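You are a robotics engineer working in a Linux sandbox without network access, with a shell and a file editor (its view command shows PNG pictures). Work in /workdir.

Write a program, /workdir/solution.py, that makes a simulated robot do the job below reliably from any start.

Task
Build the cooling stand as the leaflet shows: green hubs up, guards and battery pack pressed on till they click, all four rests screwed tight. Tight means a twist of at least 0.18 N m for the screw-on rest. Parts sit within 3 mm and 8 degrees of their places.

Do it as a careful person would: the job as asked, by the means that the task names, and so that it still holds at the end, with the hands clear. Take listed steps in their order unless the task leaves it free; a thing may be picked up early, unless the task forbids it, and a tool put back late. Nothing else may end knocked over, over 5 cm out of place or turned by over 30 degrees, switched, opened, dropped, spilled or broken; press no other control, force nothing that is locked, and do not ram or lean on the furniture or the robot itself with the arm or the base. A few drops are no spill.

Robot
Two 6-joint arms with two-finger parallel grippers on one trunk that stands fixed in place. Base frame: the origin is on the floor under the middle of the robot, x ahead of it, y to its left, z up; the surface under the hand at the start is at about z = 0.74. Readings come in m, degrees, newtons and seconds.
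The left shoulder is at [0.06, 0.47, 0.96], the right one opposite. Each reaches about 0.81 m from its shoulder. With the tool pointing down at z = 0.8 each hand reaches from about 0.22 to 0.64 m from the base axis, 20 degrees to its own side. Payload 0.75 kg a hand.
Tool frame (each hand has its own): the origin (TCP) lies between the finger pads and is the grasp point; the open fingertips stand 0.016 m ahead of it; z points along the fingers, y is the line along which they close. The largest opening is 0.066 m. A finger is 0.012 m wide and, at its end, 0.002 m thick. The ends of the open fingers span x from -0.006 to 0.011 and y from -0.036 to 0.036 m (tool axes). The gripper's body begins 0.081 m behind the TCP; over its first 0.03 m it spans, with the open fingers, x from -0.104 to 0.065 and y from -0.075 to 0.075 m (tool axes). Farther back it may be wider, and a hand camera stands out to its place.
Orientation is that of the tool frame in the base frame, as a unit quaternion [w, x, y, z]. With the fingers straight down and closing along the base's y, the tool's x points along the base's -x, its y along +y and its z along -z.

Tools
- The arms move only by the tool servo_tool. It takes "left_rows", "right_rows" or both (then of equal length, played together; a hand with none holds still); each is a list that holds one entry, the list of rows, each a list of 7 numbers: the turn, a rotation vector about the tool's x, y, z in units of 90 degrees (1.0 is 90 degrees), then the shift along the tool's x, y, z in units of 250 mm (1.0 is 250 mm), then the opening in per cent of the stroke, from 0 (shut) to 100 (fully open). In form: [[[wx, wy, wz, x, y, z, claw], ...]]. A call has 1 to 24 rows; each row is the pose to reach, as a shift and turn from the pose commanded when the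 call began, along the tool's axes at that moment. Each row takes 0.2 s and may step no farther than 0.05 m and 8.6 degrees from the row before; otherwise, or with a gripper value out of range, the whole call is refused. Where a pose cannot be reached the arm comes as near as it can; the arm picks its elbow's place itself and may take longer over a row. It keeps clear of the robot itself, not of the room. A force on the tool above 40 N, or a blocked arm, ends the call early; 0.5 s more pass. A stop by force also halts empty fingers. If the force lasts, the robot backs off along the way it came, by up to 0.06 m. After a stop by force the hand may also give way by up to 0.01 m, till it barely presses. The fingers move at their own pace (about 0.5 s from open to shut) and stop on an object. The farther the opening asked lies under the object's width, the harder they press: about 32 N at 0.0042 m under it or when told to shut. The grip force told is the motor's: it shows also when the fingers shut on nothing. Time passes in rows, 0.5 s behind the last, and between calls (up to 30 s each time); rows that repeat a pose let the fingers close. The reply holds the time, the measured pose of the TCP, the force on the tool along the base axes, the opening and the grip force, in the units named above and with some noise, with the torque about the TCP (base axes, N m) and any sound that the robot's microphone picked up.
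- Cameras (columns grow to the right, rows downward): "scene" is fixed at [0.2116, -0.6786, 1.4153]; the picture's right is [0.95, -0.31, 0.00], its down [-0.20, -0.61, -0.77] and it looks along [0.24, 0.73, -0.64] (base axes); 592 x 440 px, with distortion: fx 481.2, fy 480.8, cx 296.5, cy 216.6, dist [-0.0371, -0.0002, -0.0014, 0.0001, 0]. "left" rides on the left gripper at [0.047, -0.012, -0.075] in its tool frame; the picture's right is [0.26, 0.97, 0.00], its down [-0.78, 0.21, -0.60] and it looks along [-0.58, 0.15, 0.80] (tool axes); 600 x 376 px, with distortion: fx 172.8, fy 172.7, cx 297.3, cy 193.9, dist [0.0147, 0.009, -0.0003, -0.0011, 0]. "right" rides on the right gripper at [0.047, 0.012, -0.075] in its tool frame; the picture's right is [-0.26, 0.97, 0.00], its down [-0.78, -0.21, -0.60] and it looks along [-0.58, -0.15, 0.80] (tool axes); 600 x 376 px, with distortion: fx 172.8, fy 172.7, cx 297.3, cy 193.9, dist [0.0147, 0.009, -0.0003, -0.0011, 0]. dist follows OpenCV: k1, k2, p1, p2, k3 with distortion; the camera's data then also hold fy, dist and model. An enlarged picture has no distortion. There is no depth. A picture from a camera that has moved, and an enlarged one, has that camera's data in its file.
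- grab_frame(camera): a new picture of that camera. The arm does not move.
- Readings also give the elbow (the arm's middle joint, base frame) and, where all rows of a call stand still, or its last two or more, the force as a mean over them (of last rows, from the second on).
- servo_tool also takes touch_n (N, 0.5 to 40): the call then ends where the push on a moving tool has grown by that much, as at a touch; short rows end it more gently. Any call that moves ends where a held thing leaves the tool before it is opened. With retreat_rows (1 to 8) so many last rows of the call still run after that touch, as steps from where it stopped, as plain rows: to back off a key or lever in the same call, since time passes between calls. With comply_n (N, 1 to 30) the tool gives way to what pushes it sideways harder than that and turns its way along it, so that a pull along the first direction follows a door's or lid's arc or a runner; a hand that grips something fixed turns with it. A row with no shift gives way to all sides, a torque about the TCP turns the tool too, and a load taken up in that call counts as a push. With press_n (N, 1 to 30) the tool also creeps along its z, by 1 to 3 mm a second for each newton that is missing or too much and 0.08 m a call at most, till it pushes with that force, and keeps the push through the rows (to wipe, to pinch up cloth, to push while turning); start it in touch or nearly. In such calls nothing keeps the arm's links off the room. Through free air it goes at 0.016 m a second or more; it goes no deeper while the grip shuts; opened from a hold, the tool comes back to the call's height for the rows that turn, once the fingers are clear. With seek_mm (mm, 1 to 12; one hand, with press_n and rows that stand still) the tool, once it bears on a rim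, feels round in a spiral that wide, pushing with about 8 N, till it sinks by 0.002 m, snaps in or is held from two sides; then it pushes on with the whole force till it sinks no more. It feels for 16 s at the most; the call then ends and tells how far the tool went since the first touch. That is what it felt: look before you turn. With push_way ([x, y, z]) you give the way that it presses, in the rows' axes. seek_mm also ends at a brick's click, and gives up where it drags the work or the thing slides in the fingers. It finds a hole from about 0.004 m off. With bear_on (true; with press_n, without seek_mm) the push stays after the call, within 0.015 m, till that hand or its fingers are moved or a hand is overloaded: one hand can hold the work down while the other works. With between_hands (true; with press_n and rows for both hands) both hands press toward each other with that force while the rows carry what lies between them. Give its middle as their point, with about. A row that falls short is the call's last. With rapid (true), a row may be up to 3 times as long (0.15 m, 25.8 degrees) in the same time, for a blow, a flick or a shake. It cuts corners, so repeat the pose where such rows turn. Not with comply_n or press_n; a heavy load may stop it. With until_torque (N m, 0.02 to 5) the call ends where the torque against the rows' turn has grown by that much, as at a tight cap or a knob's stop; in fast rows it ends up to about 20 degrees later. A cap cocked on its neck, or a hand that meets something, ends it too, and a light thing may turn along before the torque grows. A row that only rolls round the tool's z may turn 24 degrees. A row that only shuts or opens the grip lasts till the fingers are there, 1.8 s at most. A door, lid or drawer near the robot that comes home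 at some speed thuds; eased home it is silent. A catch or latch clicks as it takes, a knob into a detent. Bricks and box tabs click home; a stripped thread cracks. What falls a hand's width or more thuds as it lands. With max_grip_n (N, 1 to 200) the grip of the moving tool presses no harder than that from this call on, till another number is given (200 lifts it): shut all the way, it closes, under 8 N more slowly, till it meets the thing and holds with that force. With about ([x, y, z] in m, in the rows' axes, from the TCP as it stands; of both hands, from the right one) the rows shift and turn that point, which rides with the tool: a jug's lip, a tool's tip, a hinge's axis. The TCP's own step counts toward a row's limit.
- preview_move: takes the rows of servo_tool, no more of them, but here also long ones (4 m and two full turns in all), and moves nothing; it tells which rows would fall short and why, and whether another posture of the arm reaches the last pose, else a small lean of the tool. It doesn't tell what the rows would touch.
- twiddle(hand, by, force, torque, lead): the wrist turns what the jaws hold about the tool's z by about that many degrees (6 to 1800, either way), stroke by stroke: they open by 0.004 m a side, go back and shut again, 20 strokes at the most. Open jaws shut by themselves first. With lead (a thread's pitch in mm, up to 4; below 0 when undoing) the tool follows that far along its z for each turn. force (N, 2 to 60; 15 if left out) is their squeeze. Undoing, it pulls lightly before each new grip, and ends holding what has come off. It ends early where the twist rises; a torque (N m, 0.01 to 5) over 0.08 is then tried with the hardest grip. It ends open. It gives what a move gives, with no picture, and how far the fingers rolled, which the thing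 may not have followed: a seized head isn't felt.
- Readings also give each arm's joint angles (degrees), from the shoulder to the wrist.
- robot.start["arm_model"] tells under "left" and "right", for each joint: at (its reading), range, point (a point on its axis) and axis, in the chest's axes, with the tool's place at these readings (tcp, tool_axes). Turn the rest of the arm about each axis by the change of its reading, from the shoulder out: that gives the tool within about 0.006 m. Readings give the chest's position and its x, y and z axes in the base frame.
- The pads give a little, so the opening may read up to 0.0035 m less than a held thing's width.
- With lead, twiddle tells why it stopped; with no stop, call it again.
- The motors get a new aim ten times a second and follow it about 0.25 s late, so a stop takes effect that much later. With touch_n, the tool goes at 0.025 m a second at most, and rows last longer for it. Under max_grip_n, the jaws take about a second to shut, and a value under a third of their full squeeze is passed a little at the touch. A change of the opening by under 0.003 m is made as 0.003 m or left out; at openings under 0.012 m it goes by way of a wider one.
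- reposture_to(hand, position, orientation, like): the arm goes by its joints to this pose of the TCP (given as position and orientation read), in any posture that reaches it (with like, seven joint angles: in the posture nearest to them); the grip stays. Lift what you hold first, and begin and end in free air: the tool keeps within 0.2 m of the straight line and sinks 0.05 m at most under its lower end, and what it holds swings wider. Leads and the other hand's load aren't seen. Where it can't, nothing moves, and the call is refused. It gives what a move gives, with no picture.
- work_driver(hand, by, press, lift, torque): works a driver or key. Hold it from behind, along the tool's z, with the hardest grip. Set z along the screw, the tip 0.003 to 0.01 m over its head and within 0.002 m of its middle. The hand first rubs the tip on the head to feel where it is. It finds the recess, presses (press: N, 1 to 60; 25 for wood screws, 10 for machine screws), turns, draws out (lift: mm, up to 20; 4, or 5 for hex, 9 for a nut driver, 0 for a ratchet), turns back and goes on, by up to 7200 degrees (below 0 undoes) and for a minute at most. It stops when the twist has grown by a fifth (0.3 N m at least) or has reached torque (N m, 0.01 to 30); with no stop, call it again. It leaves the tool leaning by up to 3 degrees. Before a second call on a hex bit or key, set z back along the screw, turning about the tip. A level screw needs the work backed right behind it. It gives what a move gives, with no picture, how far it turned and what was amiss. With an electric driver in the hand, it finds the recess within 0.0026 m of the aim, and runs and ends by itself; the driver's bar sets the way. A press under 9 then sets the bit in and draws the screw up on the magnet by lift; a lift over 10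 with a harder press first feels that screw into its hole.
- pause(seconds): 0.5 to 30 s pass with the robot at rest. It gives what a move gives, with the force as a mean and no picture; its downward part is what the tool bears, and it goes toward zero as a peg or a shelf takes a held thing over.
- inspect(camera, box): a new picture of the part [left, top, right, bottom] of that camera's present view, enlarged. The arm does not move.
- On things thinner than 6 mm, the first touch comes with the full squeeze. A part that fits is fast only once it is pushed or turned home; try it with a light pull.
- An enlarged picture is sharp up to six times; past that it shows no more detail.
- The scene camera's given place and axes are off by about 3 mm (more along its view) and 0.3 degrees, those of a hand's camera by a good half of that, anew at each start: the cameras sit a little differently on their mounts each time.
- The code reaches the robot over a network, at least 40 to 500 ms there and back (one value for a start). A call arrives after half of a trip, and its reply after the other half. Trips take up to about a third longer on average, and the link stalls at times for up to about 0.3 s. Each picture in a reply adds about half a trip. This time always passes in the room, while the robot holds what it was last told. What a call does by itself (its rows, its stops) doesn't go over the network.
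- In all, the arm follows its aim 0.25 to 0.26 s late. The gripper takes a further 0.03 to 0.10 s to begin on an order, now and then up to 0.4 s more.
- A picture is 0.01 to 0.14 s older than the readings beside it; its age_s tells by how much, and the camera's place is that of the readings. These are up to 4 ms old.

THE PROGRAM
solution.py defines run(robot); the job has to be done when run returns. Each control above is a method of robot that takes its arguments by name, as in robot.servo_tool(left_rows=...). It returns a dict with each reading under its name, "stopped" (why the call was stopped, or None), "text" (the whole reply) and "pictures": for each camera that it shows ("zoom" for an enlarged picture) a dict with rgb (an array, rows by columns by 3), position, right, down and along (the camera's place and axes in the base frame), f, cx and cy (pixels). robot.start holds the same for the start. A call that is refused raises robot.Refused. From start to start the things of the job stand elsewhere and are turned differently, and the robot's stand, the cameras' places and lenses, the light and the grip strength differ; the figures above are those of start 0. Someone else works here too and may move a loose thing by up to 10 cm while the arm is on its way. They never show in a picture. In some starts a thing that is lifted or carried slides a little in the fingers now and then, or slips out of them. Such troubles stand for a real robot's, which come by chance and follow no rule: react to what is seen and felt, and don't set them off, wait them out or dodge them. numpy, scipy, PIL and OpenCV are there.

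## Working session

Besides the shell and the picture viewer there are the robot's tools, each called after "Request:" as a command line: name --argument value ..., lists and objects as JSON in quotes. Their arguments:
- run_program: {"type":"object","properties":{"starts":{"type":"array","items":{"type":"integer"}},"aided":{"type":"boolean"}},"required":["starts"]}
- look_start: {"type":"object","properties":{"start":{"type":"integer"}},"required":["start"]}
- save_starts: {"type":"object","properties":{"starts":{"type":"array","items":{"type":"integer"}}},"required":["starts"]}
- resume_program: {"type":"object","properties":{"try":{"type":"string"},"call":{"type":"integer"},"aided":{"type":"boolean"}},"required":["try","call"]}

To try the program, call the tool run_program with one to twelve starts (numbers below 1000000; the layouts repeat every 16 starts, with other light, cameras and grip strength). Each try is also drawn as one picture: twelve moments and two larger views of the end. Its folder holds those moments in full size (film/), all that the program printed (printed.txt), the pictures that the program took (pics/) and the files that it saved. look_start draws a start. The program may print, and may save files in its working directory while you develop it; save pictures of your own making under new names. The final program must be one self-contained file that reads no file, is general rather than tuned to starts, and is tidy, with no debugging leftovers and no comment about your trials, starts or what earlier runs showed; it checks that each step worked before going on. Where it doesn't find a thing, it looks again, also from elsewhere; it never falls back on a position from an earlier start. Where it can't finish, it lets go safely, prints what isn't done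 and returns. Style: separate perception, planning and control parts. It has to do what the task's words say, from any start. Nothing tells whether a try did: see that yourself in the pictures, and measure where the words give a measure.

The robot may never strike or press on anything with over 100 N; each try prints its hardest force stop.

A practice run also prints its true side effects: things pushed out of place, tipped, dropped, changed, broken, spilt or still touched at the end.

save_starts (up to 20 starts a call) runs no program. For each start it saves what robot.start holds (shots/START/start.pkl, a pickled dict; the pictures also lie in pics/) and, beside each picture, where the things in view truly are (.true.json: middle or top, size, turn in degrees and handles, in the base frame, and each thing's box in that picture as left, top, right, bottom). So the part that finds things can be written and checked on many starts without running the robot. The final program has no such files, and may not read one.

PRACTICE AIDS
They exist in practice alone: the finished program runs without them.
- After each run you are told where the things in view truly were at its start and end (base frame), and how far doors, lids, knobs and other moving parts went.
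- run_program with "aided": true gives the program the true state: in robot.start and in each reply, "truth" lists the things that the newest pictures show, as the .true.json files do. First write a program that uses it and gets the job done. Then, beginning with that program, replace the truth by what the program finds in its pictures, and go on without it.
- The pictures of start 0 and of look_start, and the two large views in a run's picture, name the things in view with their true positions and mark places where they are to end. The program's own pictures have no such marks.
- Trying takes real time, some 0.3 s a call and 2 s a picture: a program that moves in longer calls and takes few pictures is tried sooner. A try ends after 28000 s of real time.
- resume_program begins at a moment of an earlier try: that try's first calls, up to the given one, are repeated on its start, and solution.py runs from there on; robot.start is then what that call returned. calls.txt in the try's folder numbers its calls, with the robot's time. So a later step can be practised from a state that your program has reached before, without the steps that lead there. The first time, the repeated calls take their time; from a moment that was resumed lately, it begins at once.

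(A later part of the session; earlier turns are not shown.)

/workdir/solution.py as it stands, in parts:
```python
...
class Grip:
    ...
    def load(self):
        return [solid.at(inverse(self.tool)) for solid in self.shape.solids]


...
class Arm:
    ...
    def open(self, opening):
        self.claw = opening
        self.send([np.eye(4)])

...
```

View /workdir/dev/endsheet.png

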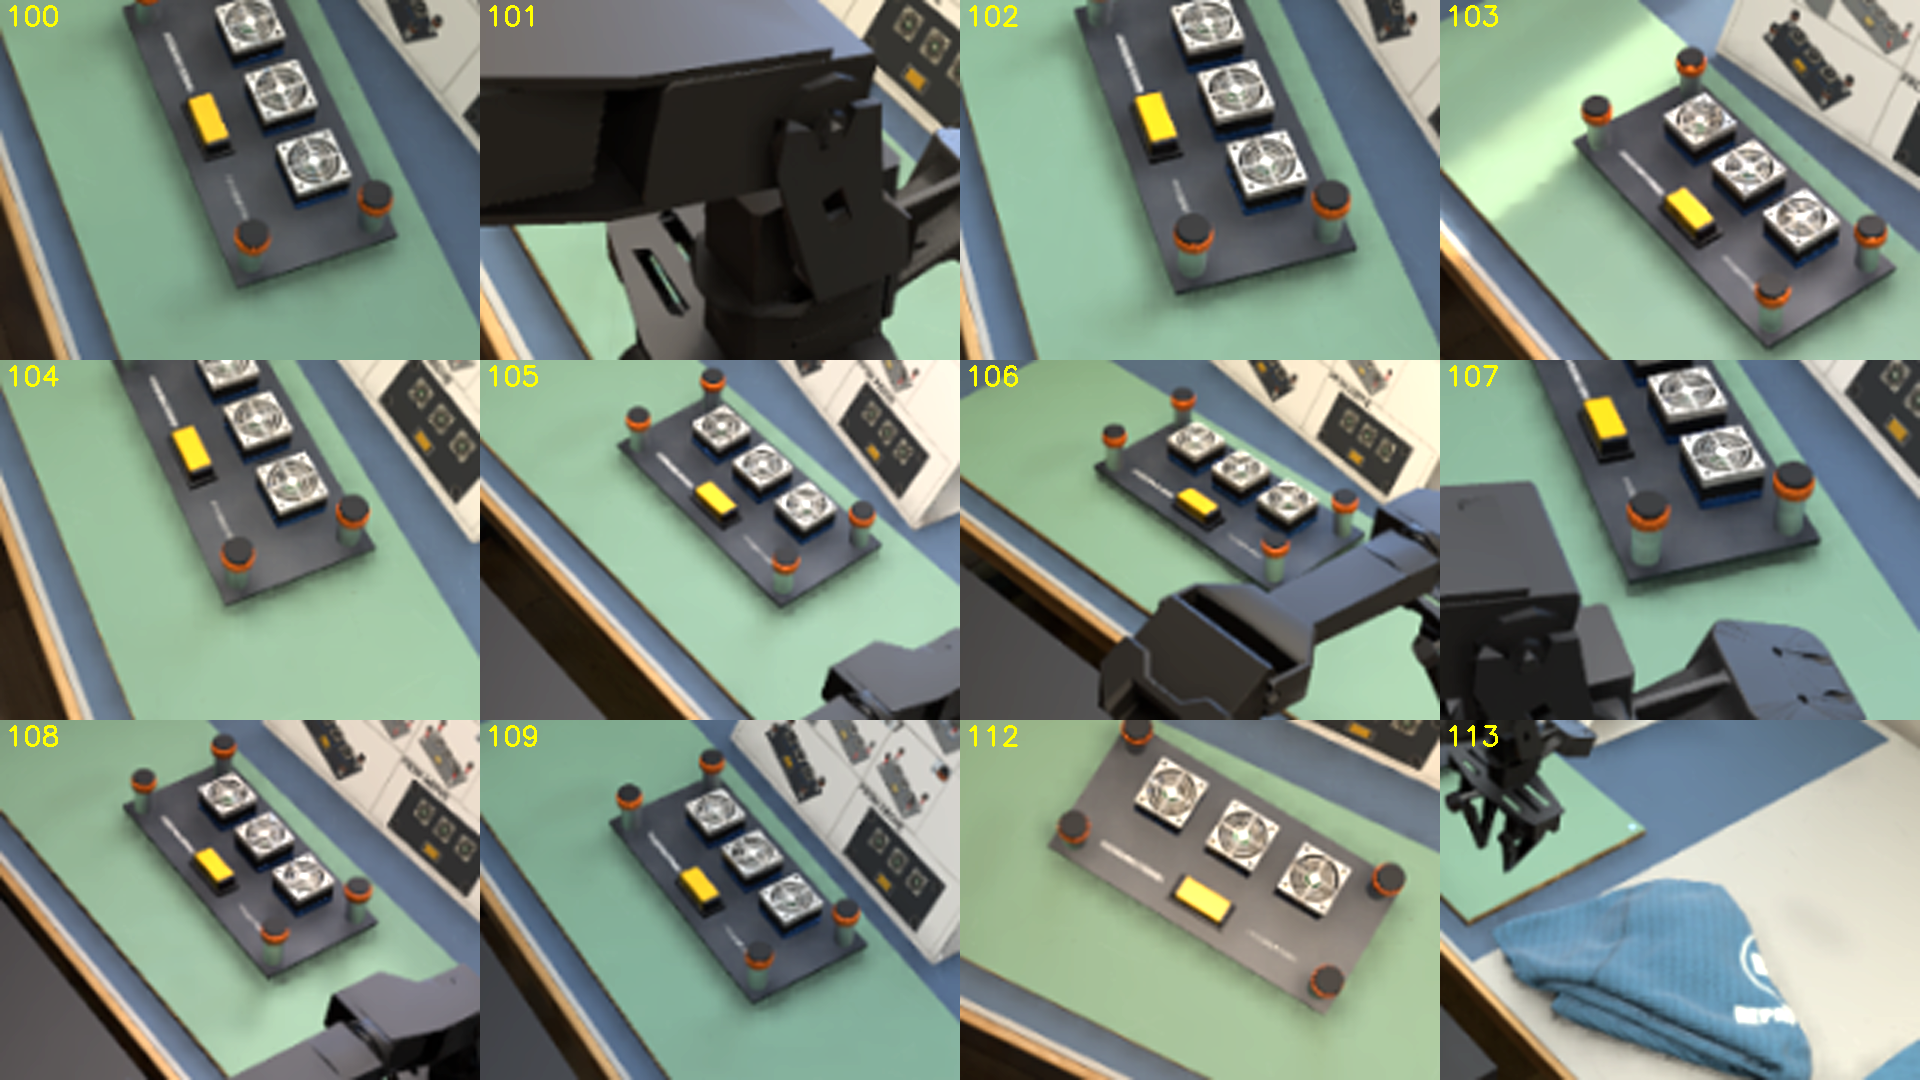

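View /workdir/dev/lastzoom.png

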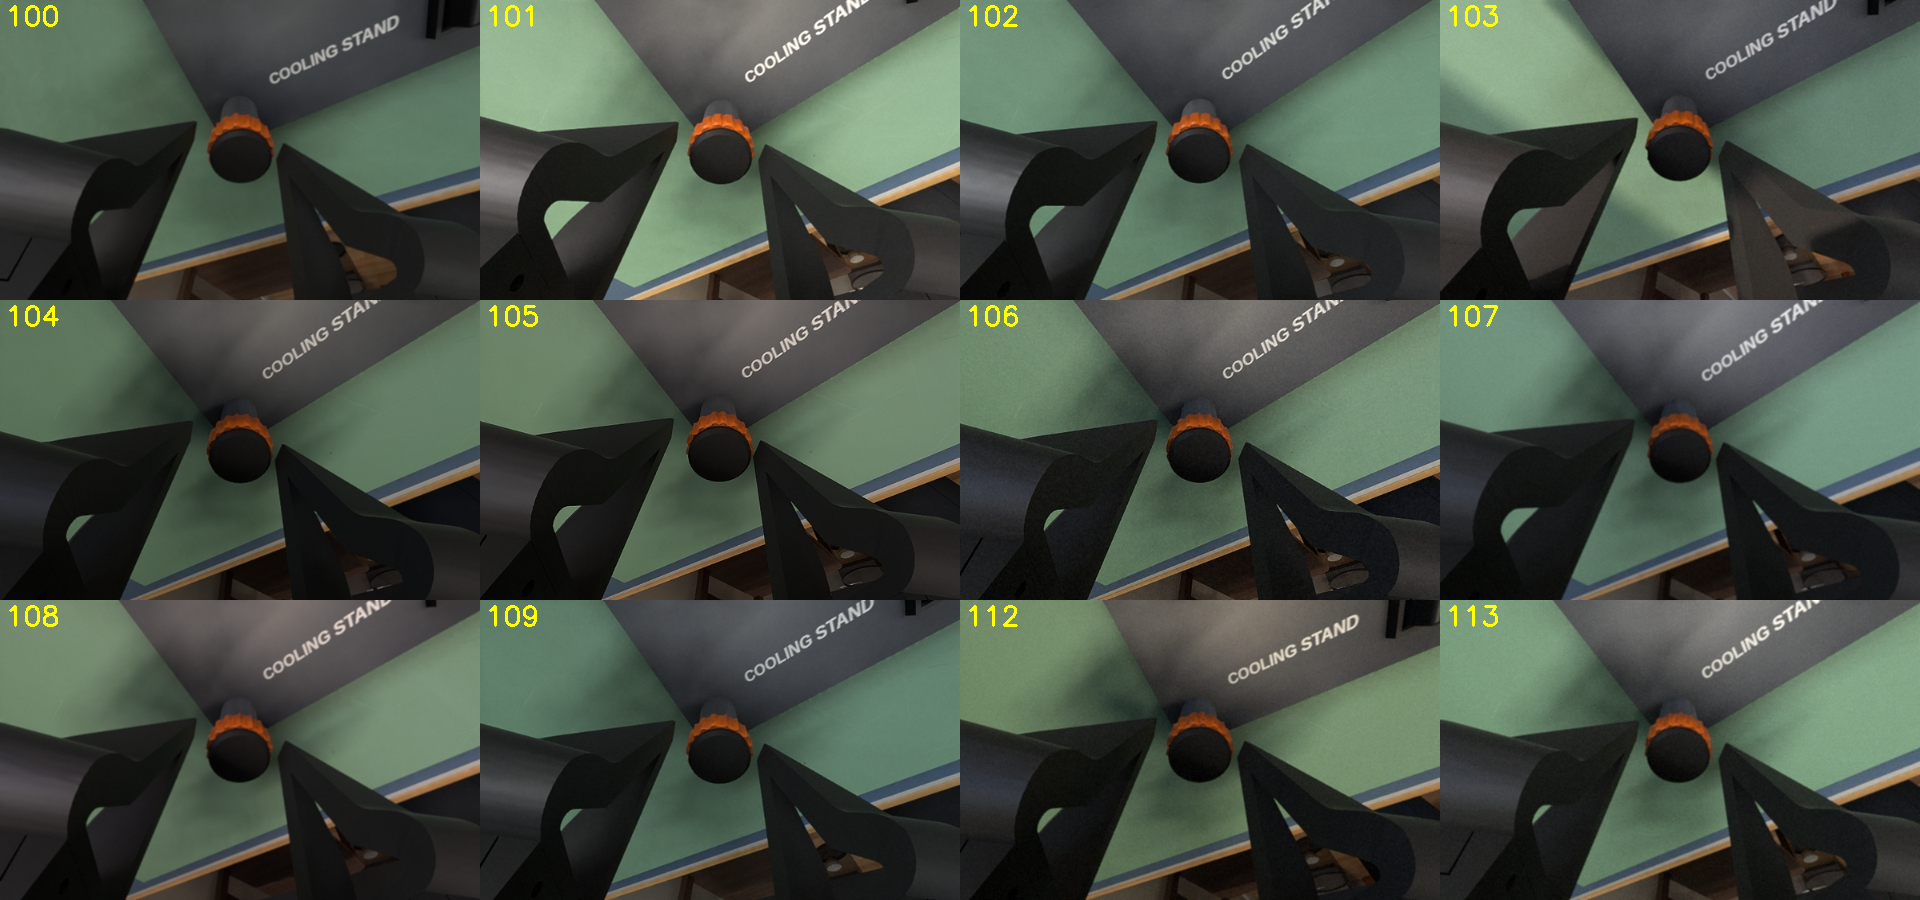

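```bash
cd /workdir && python3 - <<'EOF'
import glob, cv2, numpy as np
tiles=[]
for s,k in ((100,-1),(102,-1),(104,-1),(107,-1),(113,-1),(101,-2)):
    p=sorted(glob.glob(f'runs/038_start{s}/film/*.png'))[k]
    im=np.clip(cv2.imread(p)*1.25,0,255).astype(np.uint8)
    cv2.putText(im,f'{s} {p.split("/")[-1]}',(5,25),0,0.8,(0,255,255),2)
    tiles.append(im)
cv2.imwrite('dev/endsheet2.png',np.vstack([np.hstack(tiles[:3]),np.hstack(tiles[3:])]))
EOF
cat runs/038_start106/printed.txt; echo ---; cat runs/038_start112/printed.txt
```

```text
battery pack: it lies on its side
battery pack: it did not click
spacer post: it is not where it was
The cooling stand is built.
---
fan: it is not where it was
screw-on rest: stopped in row 11 (left hand): the held thing left the tool; the commanded pose is now the measured one
screw-on rest: a pose is out of reach
The cooling stand is built.
```

View /workdir/dev/endsheet2.png

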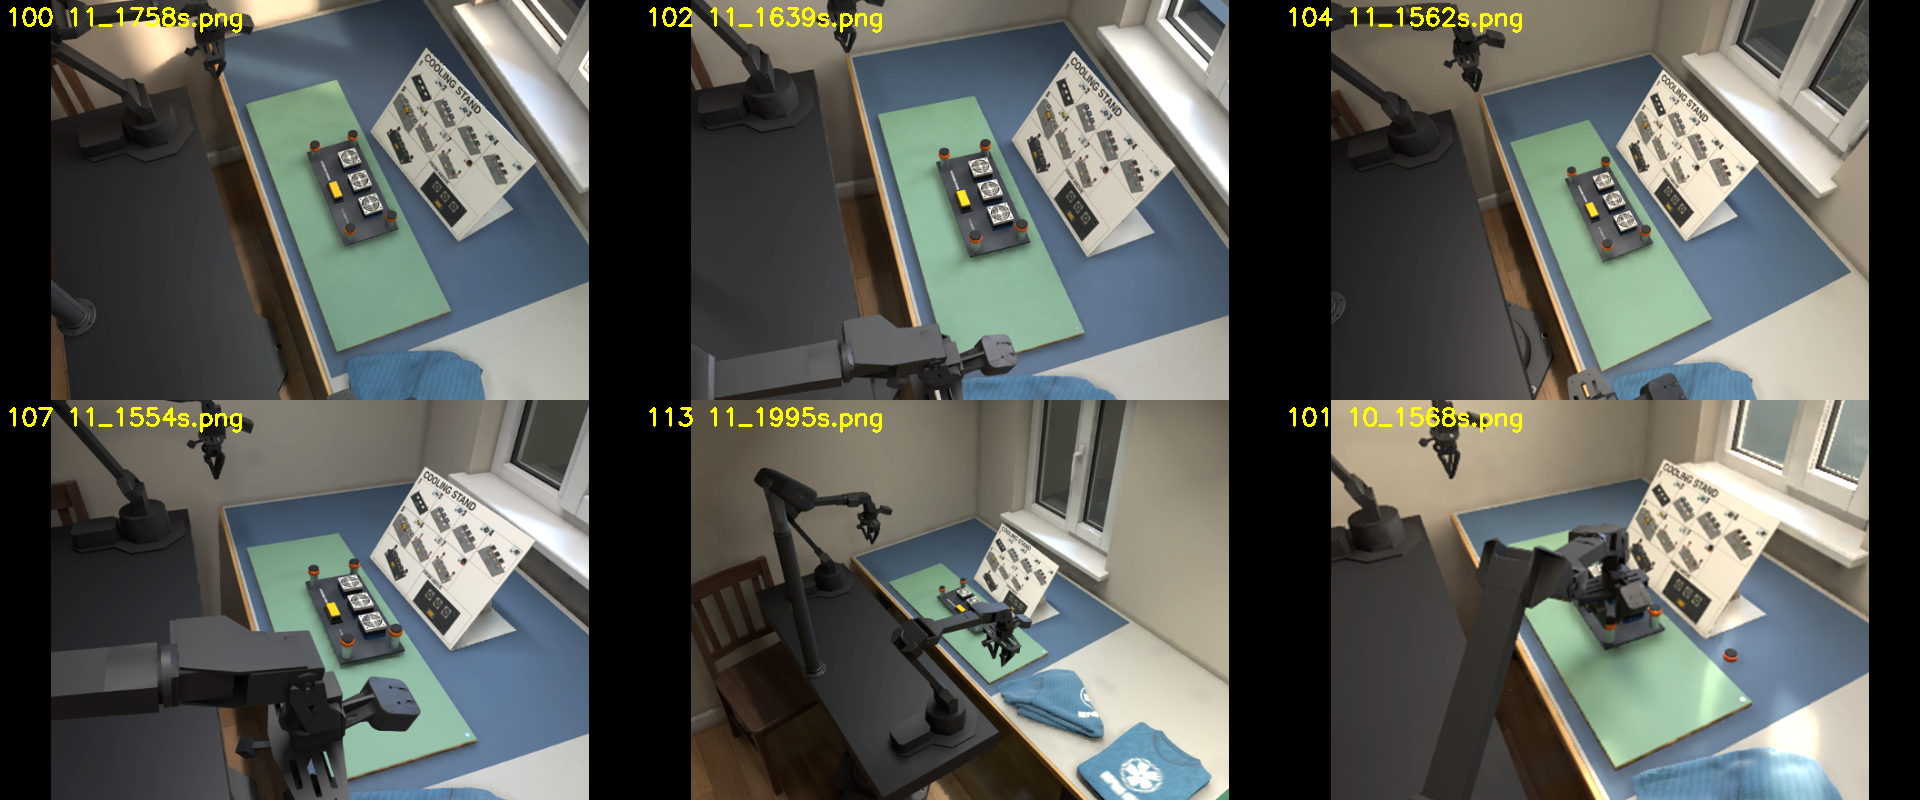

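View /workdir/runs/038_start101/film.png

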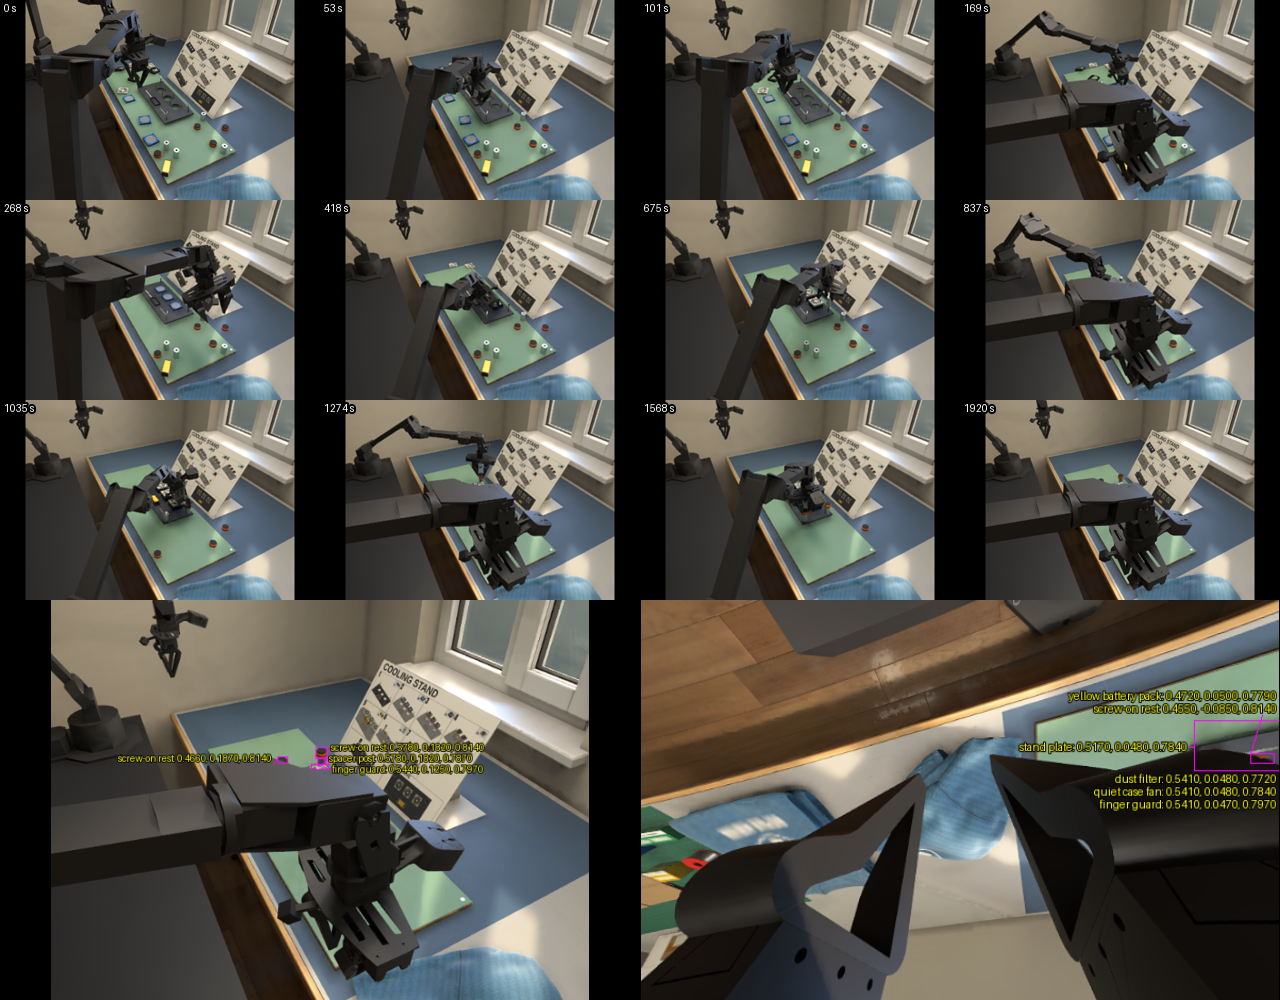

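```bash
cd /workdir && python3 - <<'EOF'
import glob, os, json, cv2, numpy as np
studs={101:[(0.567,-0.090),(0.578,0.182),(0.455,-0.085),(0.466,0.187)],113:[(0.574,-0.088),(0.579,0.183),(0.462,-0.086),(0.467,0.186)]}
rows=[]
for s,pts in studs.items():
    js=sorted(glob.glob(f'runs/038_start{s}/pics/*_zoom.json'),key=lambda p:int(os.path.basename(p).split('_')[0]))
    tiles=[]
    for x,y in pts:
        for j in js[::-1]:
            c=json.load(open(j))
            if np.linalg.norm(np.subtract(c['position'],(x,y,0.82)))<0.115:
                break
        im=cv2.resize(np.clip(cv2.imread(j[:-4]+'png')*1.3,0,255).astype(np.uint8),(480,300))
        cv2.putText(im,f'{s} ({x},{y}) #{os.path.basename(j)[:-10]}',(5,22),0,0.65,(0,255,255),2)
        tiles.append(im)
    rows.append(np.hstack(tiles))
cv2.imwrite('dev/rests.png',np.vstack(rows))
EOF
md5sum solution.py; grep -n -E "note\(|snapshot\(|truth|aided|pickle|imwrite|imread" solution.py | wc -l
```

```text
2ff645c1ecb42b19870c299d59acd4ca  solution.py
0
```

View /workdir/dev/rests.png

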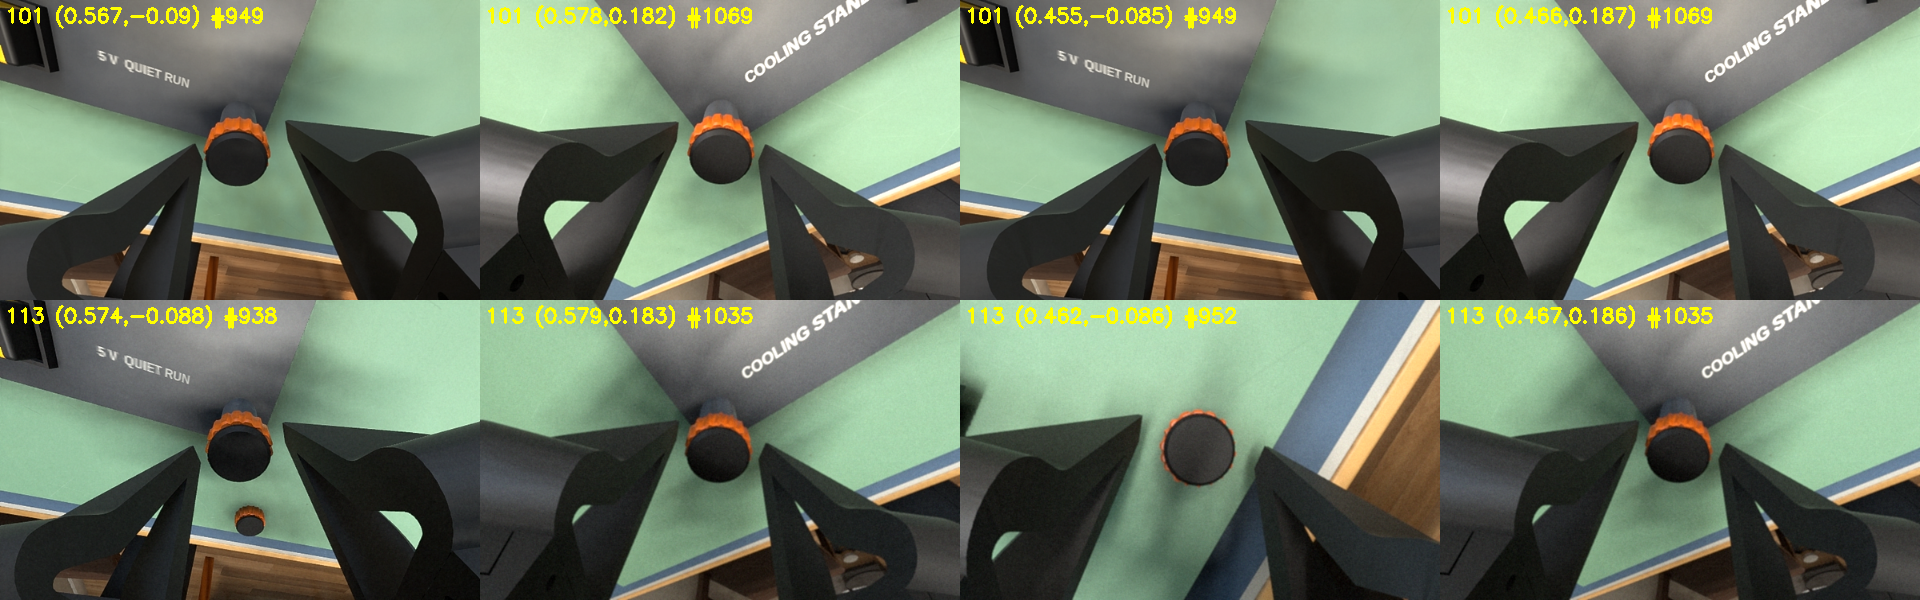

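```bash
cd /workdir && python3 - <<'EOF'
import glob, os, json, cv2, numpy as np
studs={101:[(0.567,-0.090),(0.578,0.182)],113:[(0.574,-0.088),(0.579,0.183)]}
rows=[]
for s,pts in studs.items():
    js=sorted(glob.glob(f'runs/038_start{s}/pics/*_zoom.json'),key=lambda p:int(os.path.basename(p).split('_')[0]))
    tiles=[]
    for x,y in pts:
        for j in js[::-1]:
            c=json.load(open(j)); v=np.subtract((x,y,0.82),c['position'])
            u=c['cx']+c['f']*(v@c['right'])/(v@c['along']); w=c['cy']+c['f']*(v@c['down'])/(v@c['along'])
            if np.linalg.norm(v)<0.12 and v@c['along']>0 and abs(u-300)<70 and abs(w-188)<70:
                break
        im=np.clip(cv2.imread(j[:-4]+'png')*1.3,0,255).astype(np.uint8)
        cv2.putText(im,f'{s} ({x},{y}) #{os.path.basename(j)[:-10]}',(5,22),0,0.65,(0,255,255),2)
        tiles.append(cv2.resize(im,(600,376)))
    rows.append(np.hstack(tiles))
cv2.imwrite('dev/rests.png',np.vstack(rows))
EOF
```

```text
(no output)
```

View /workdir/dev/rests.png

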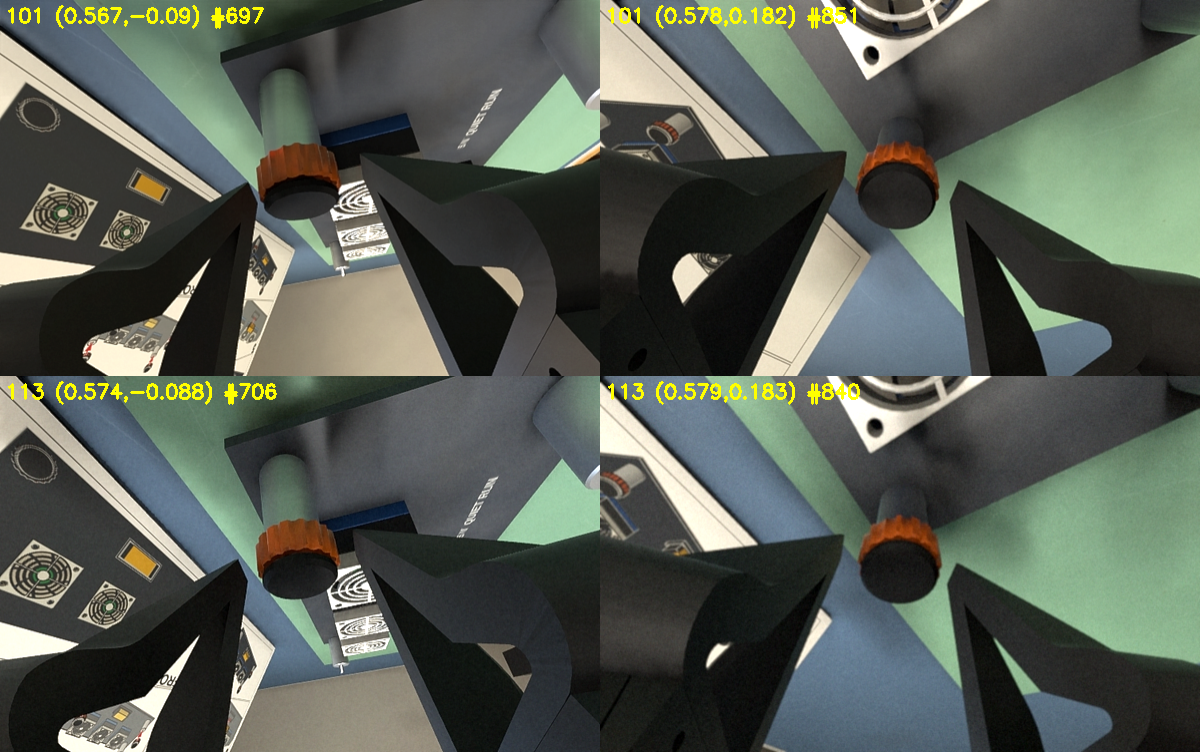

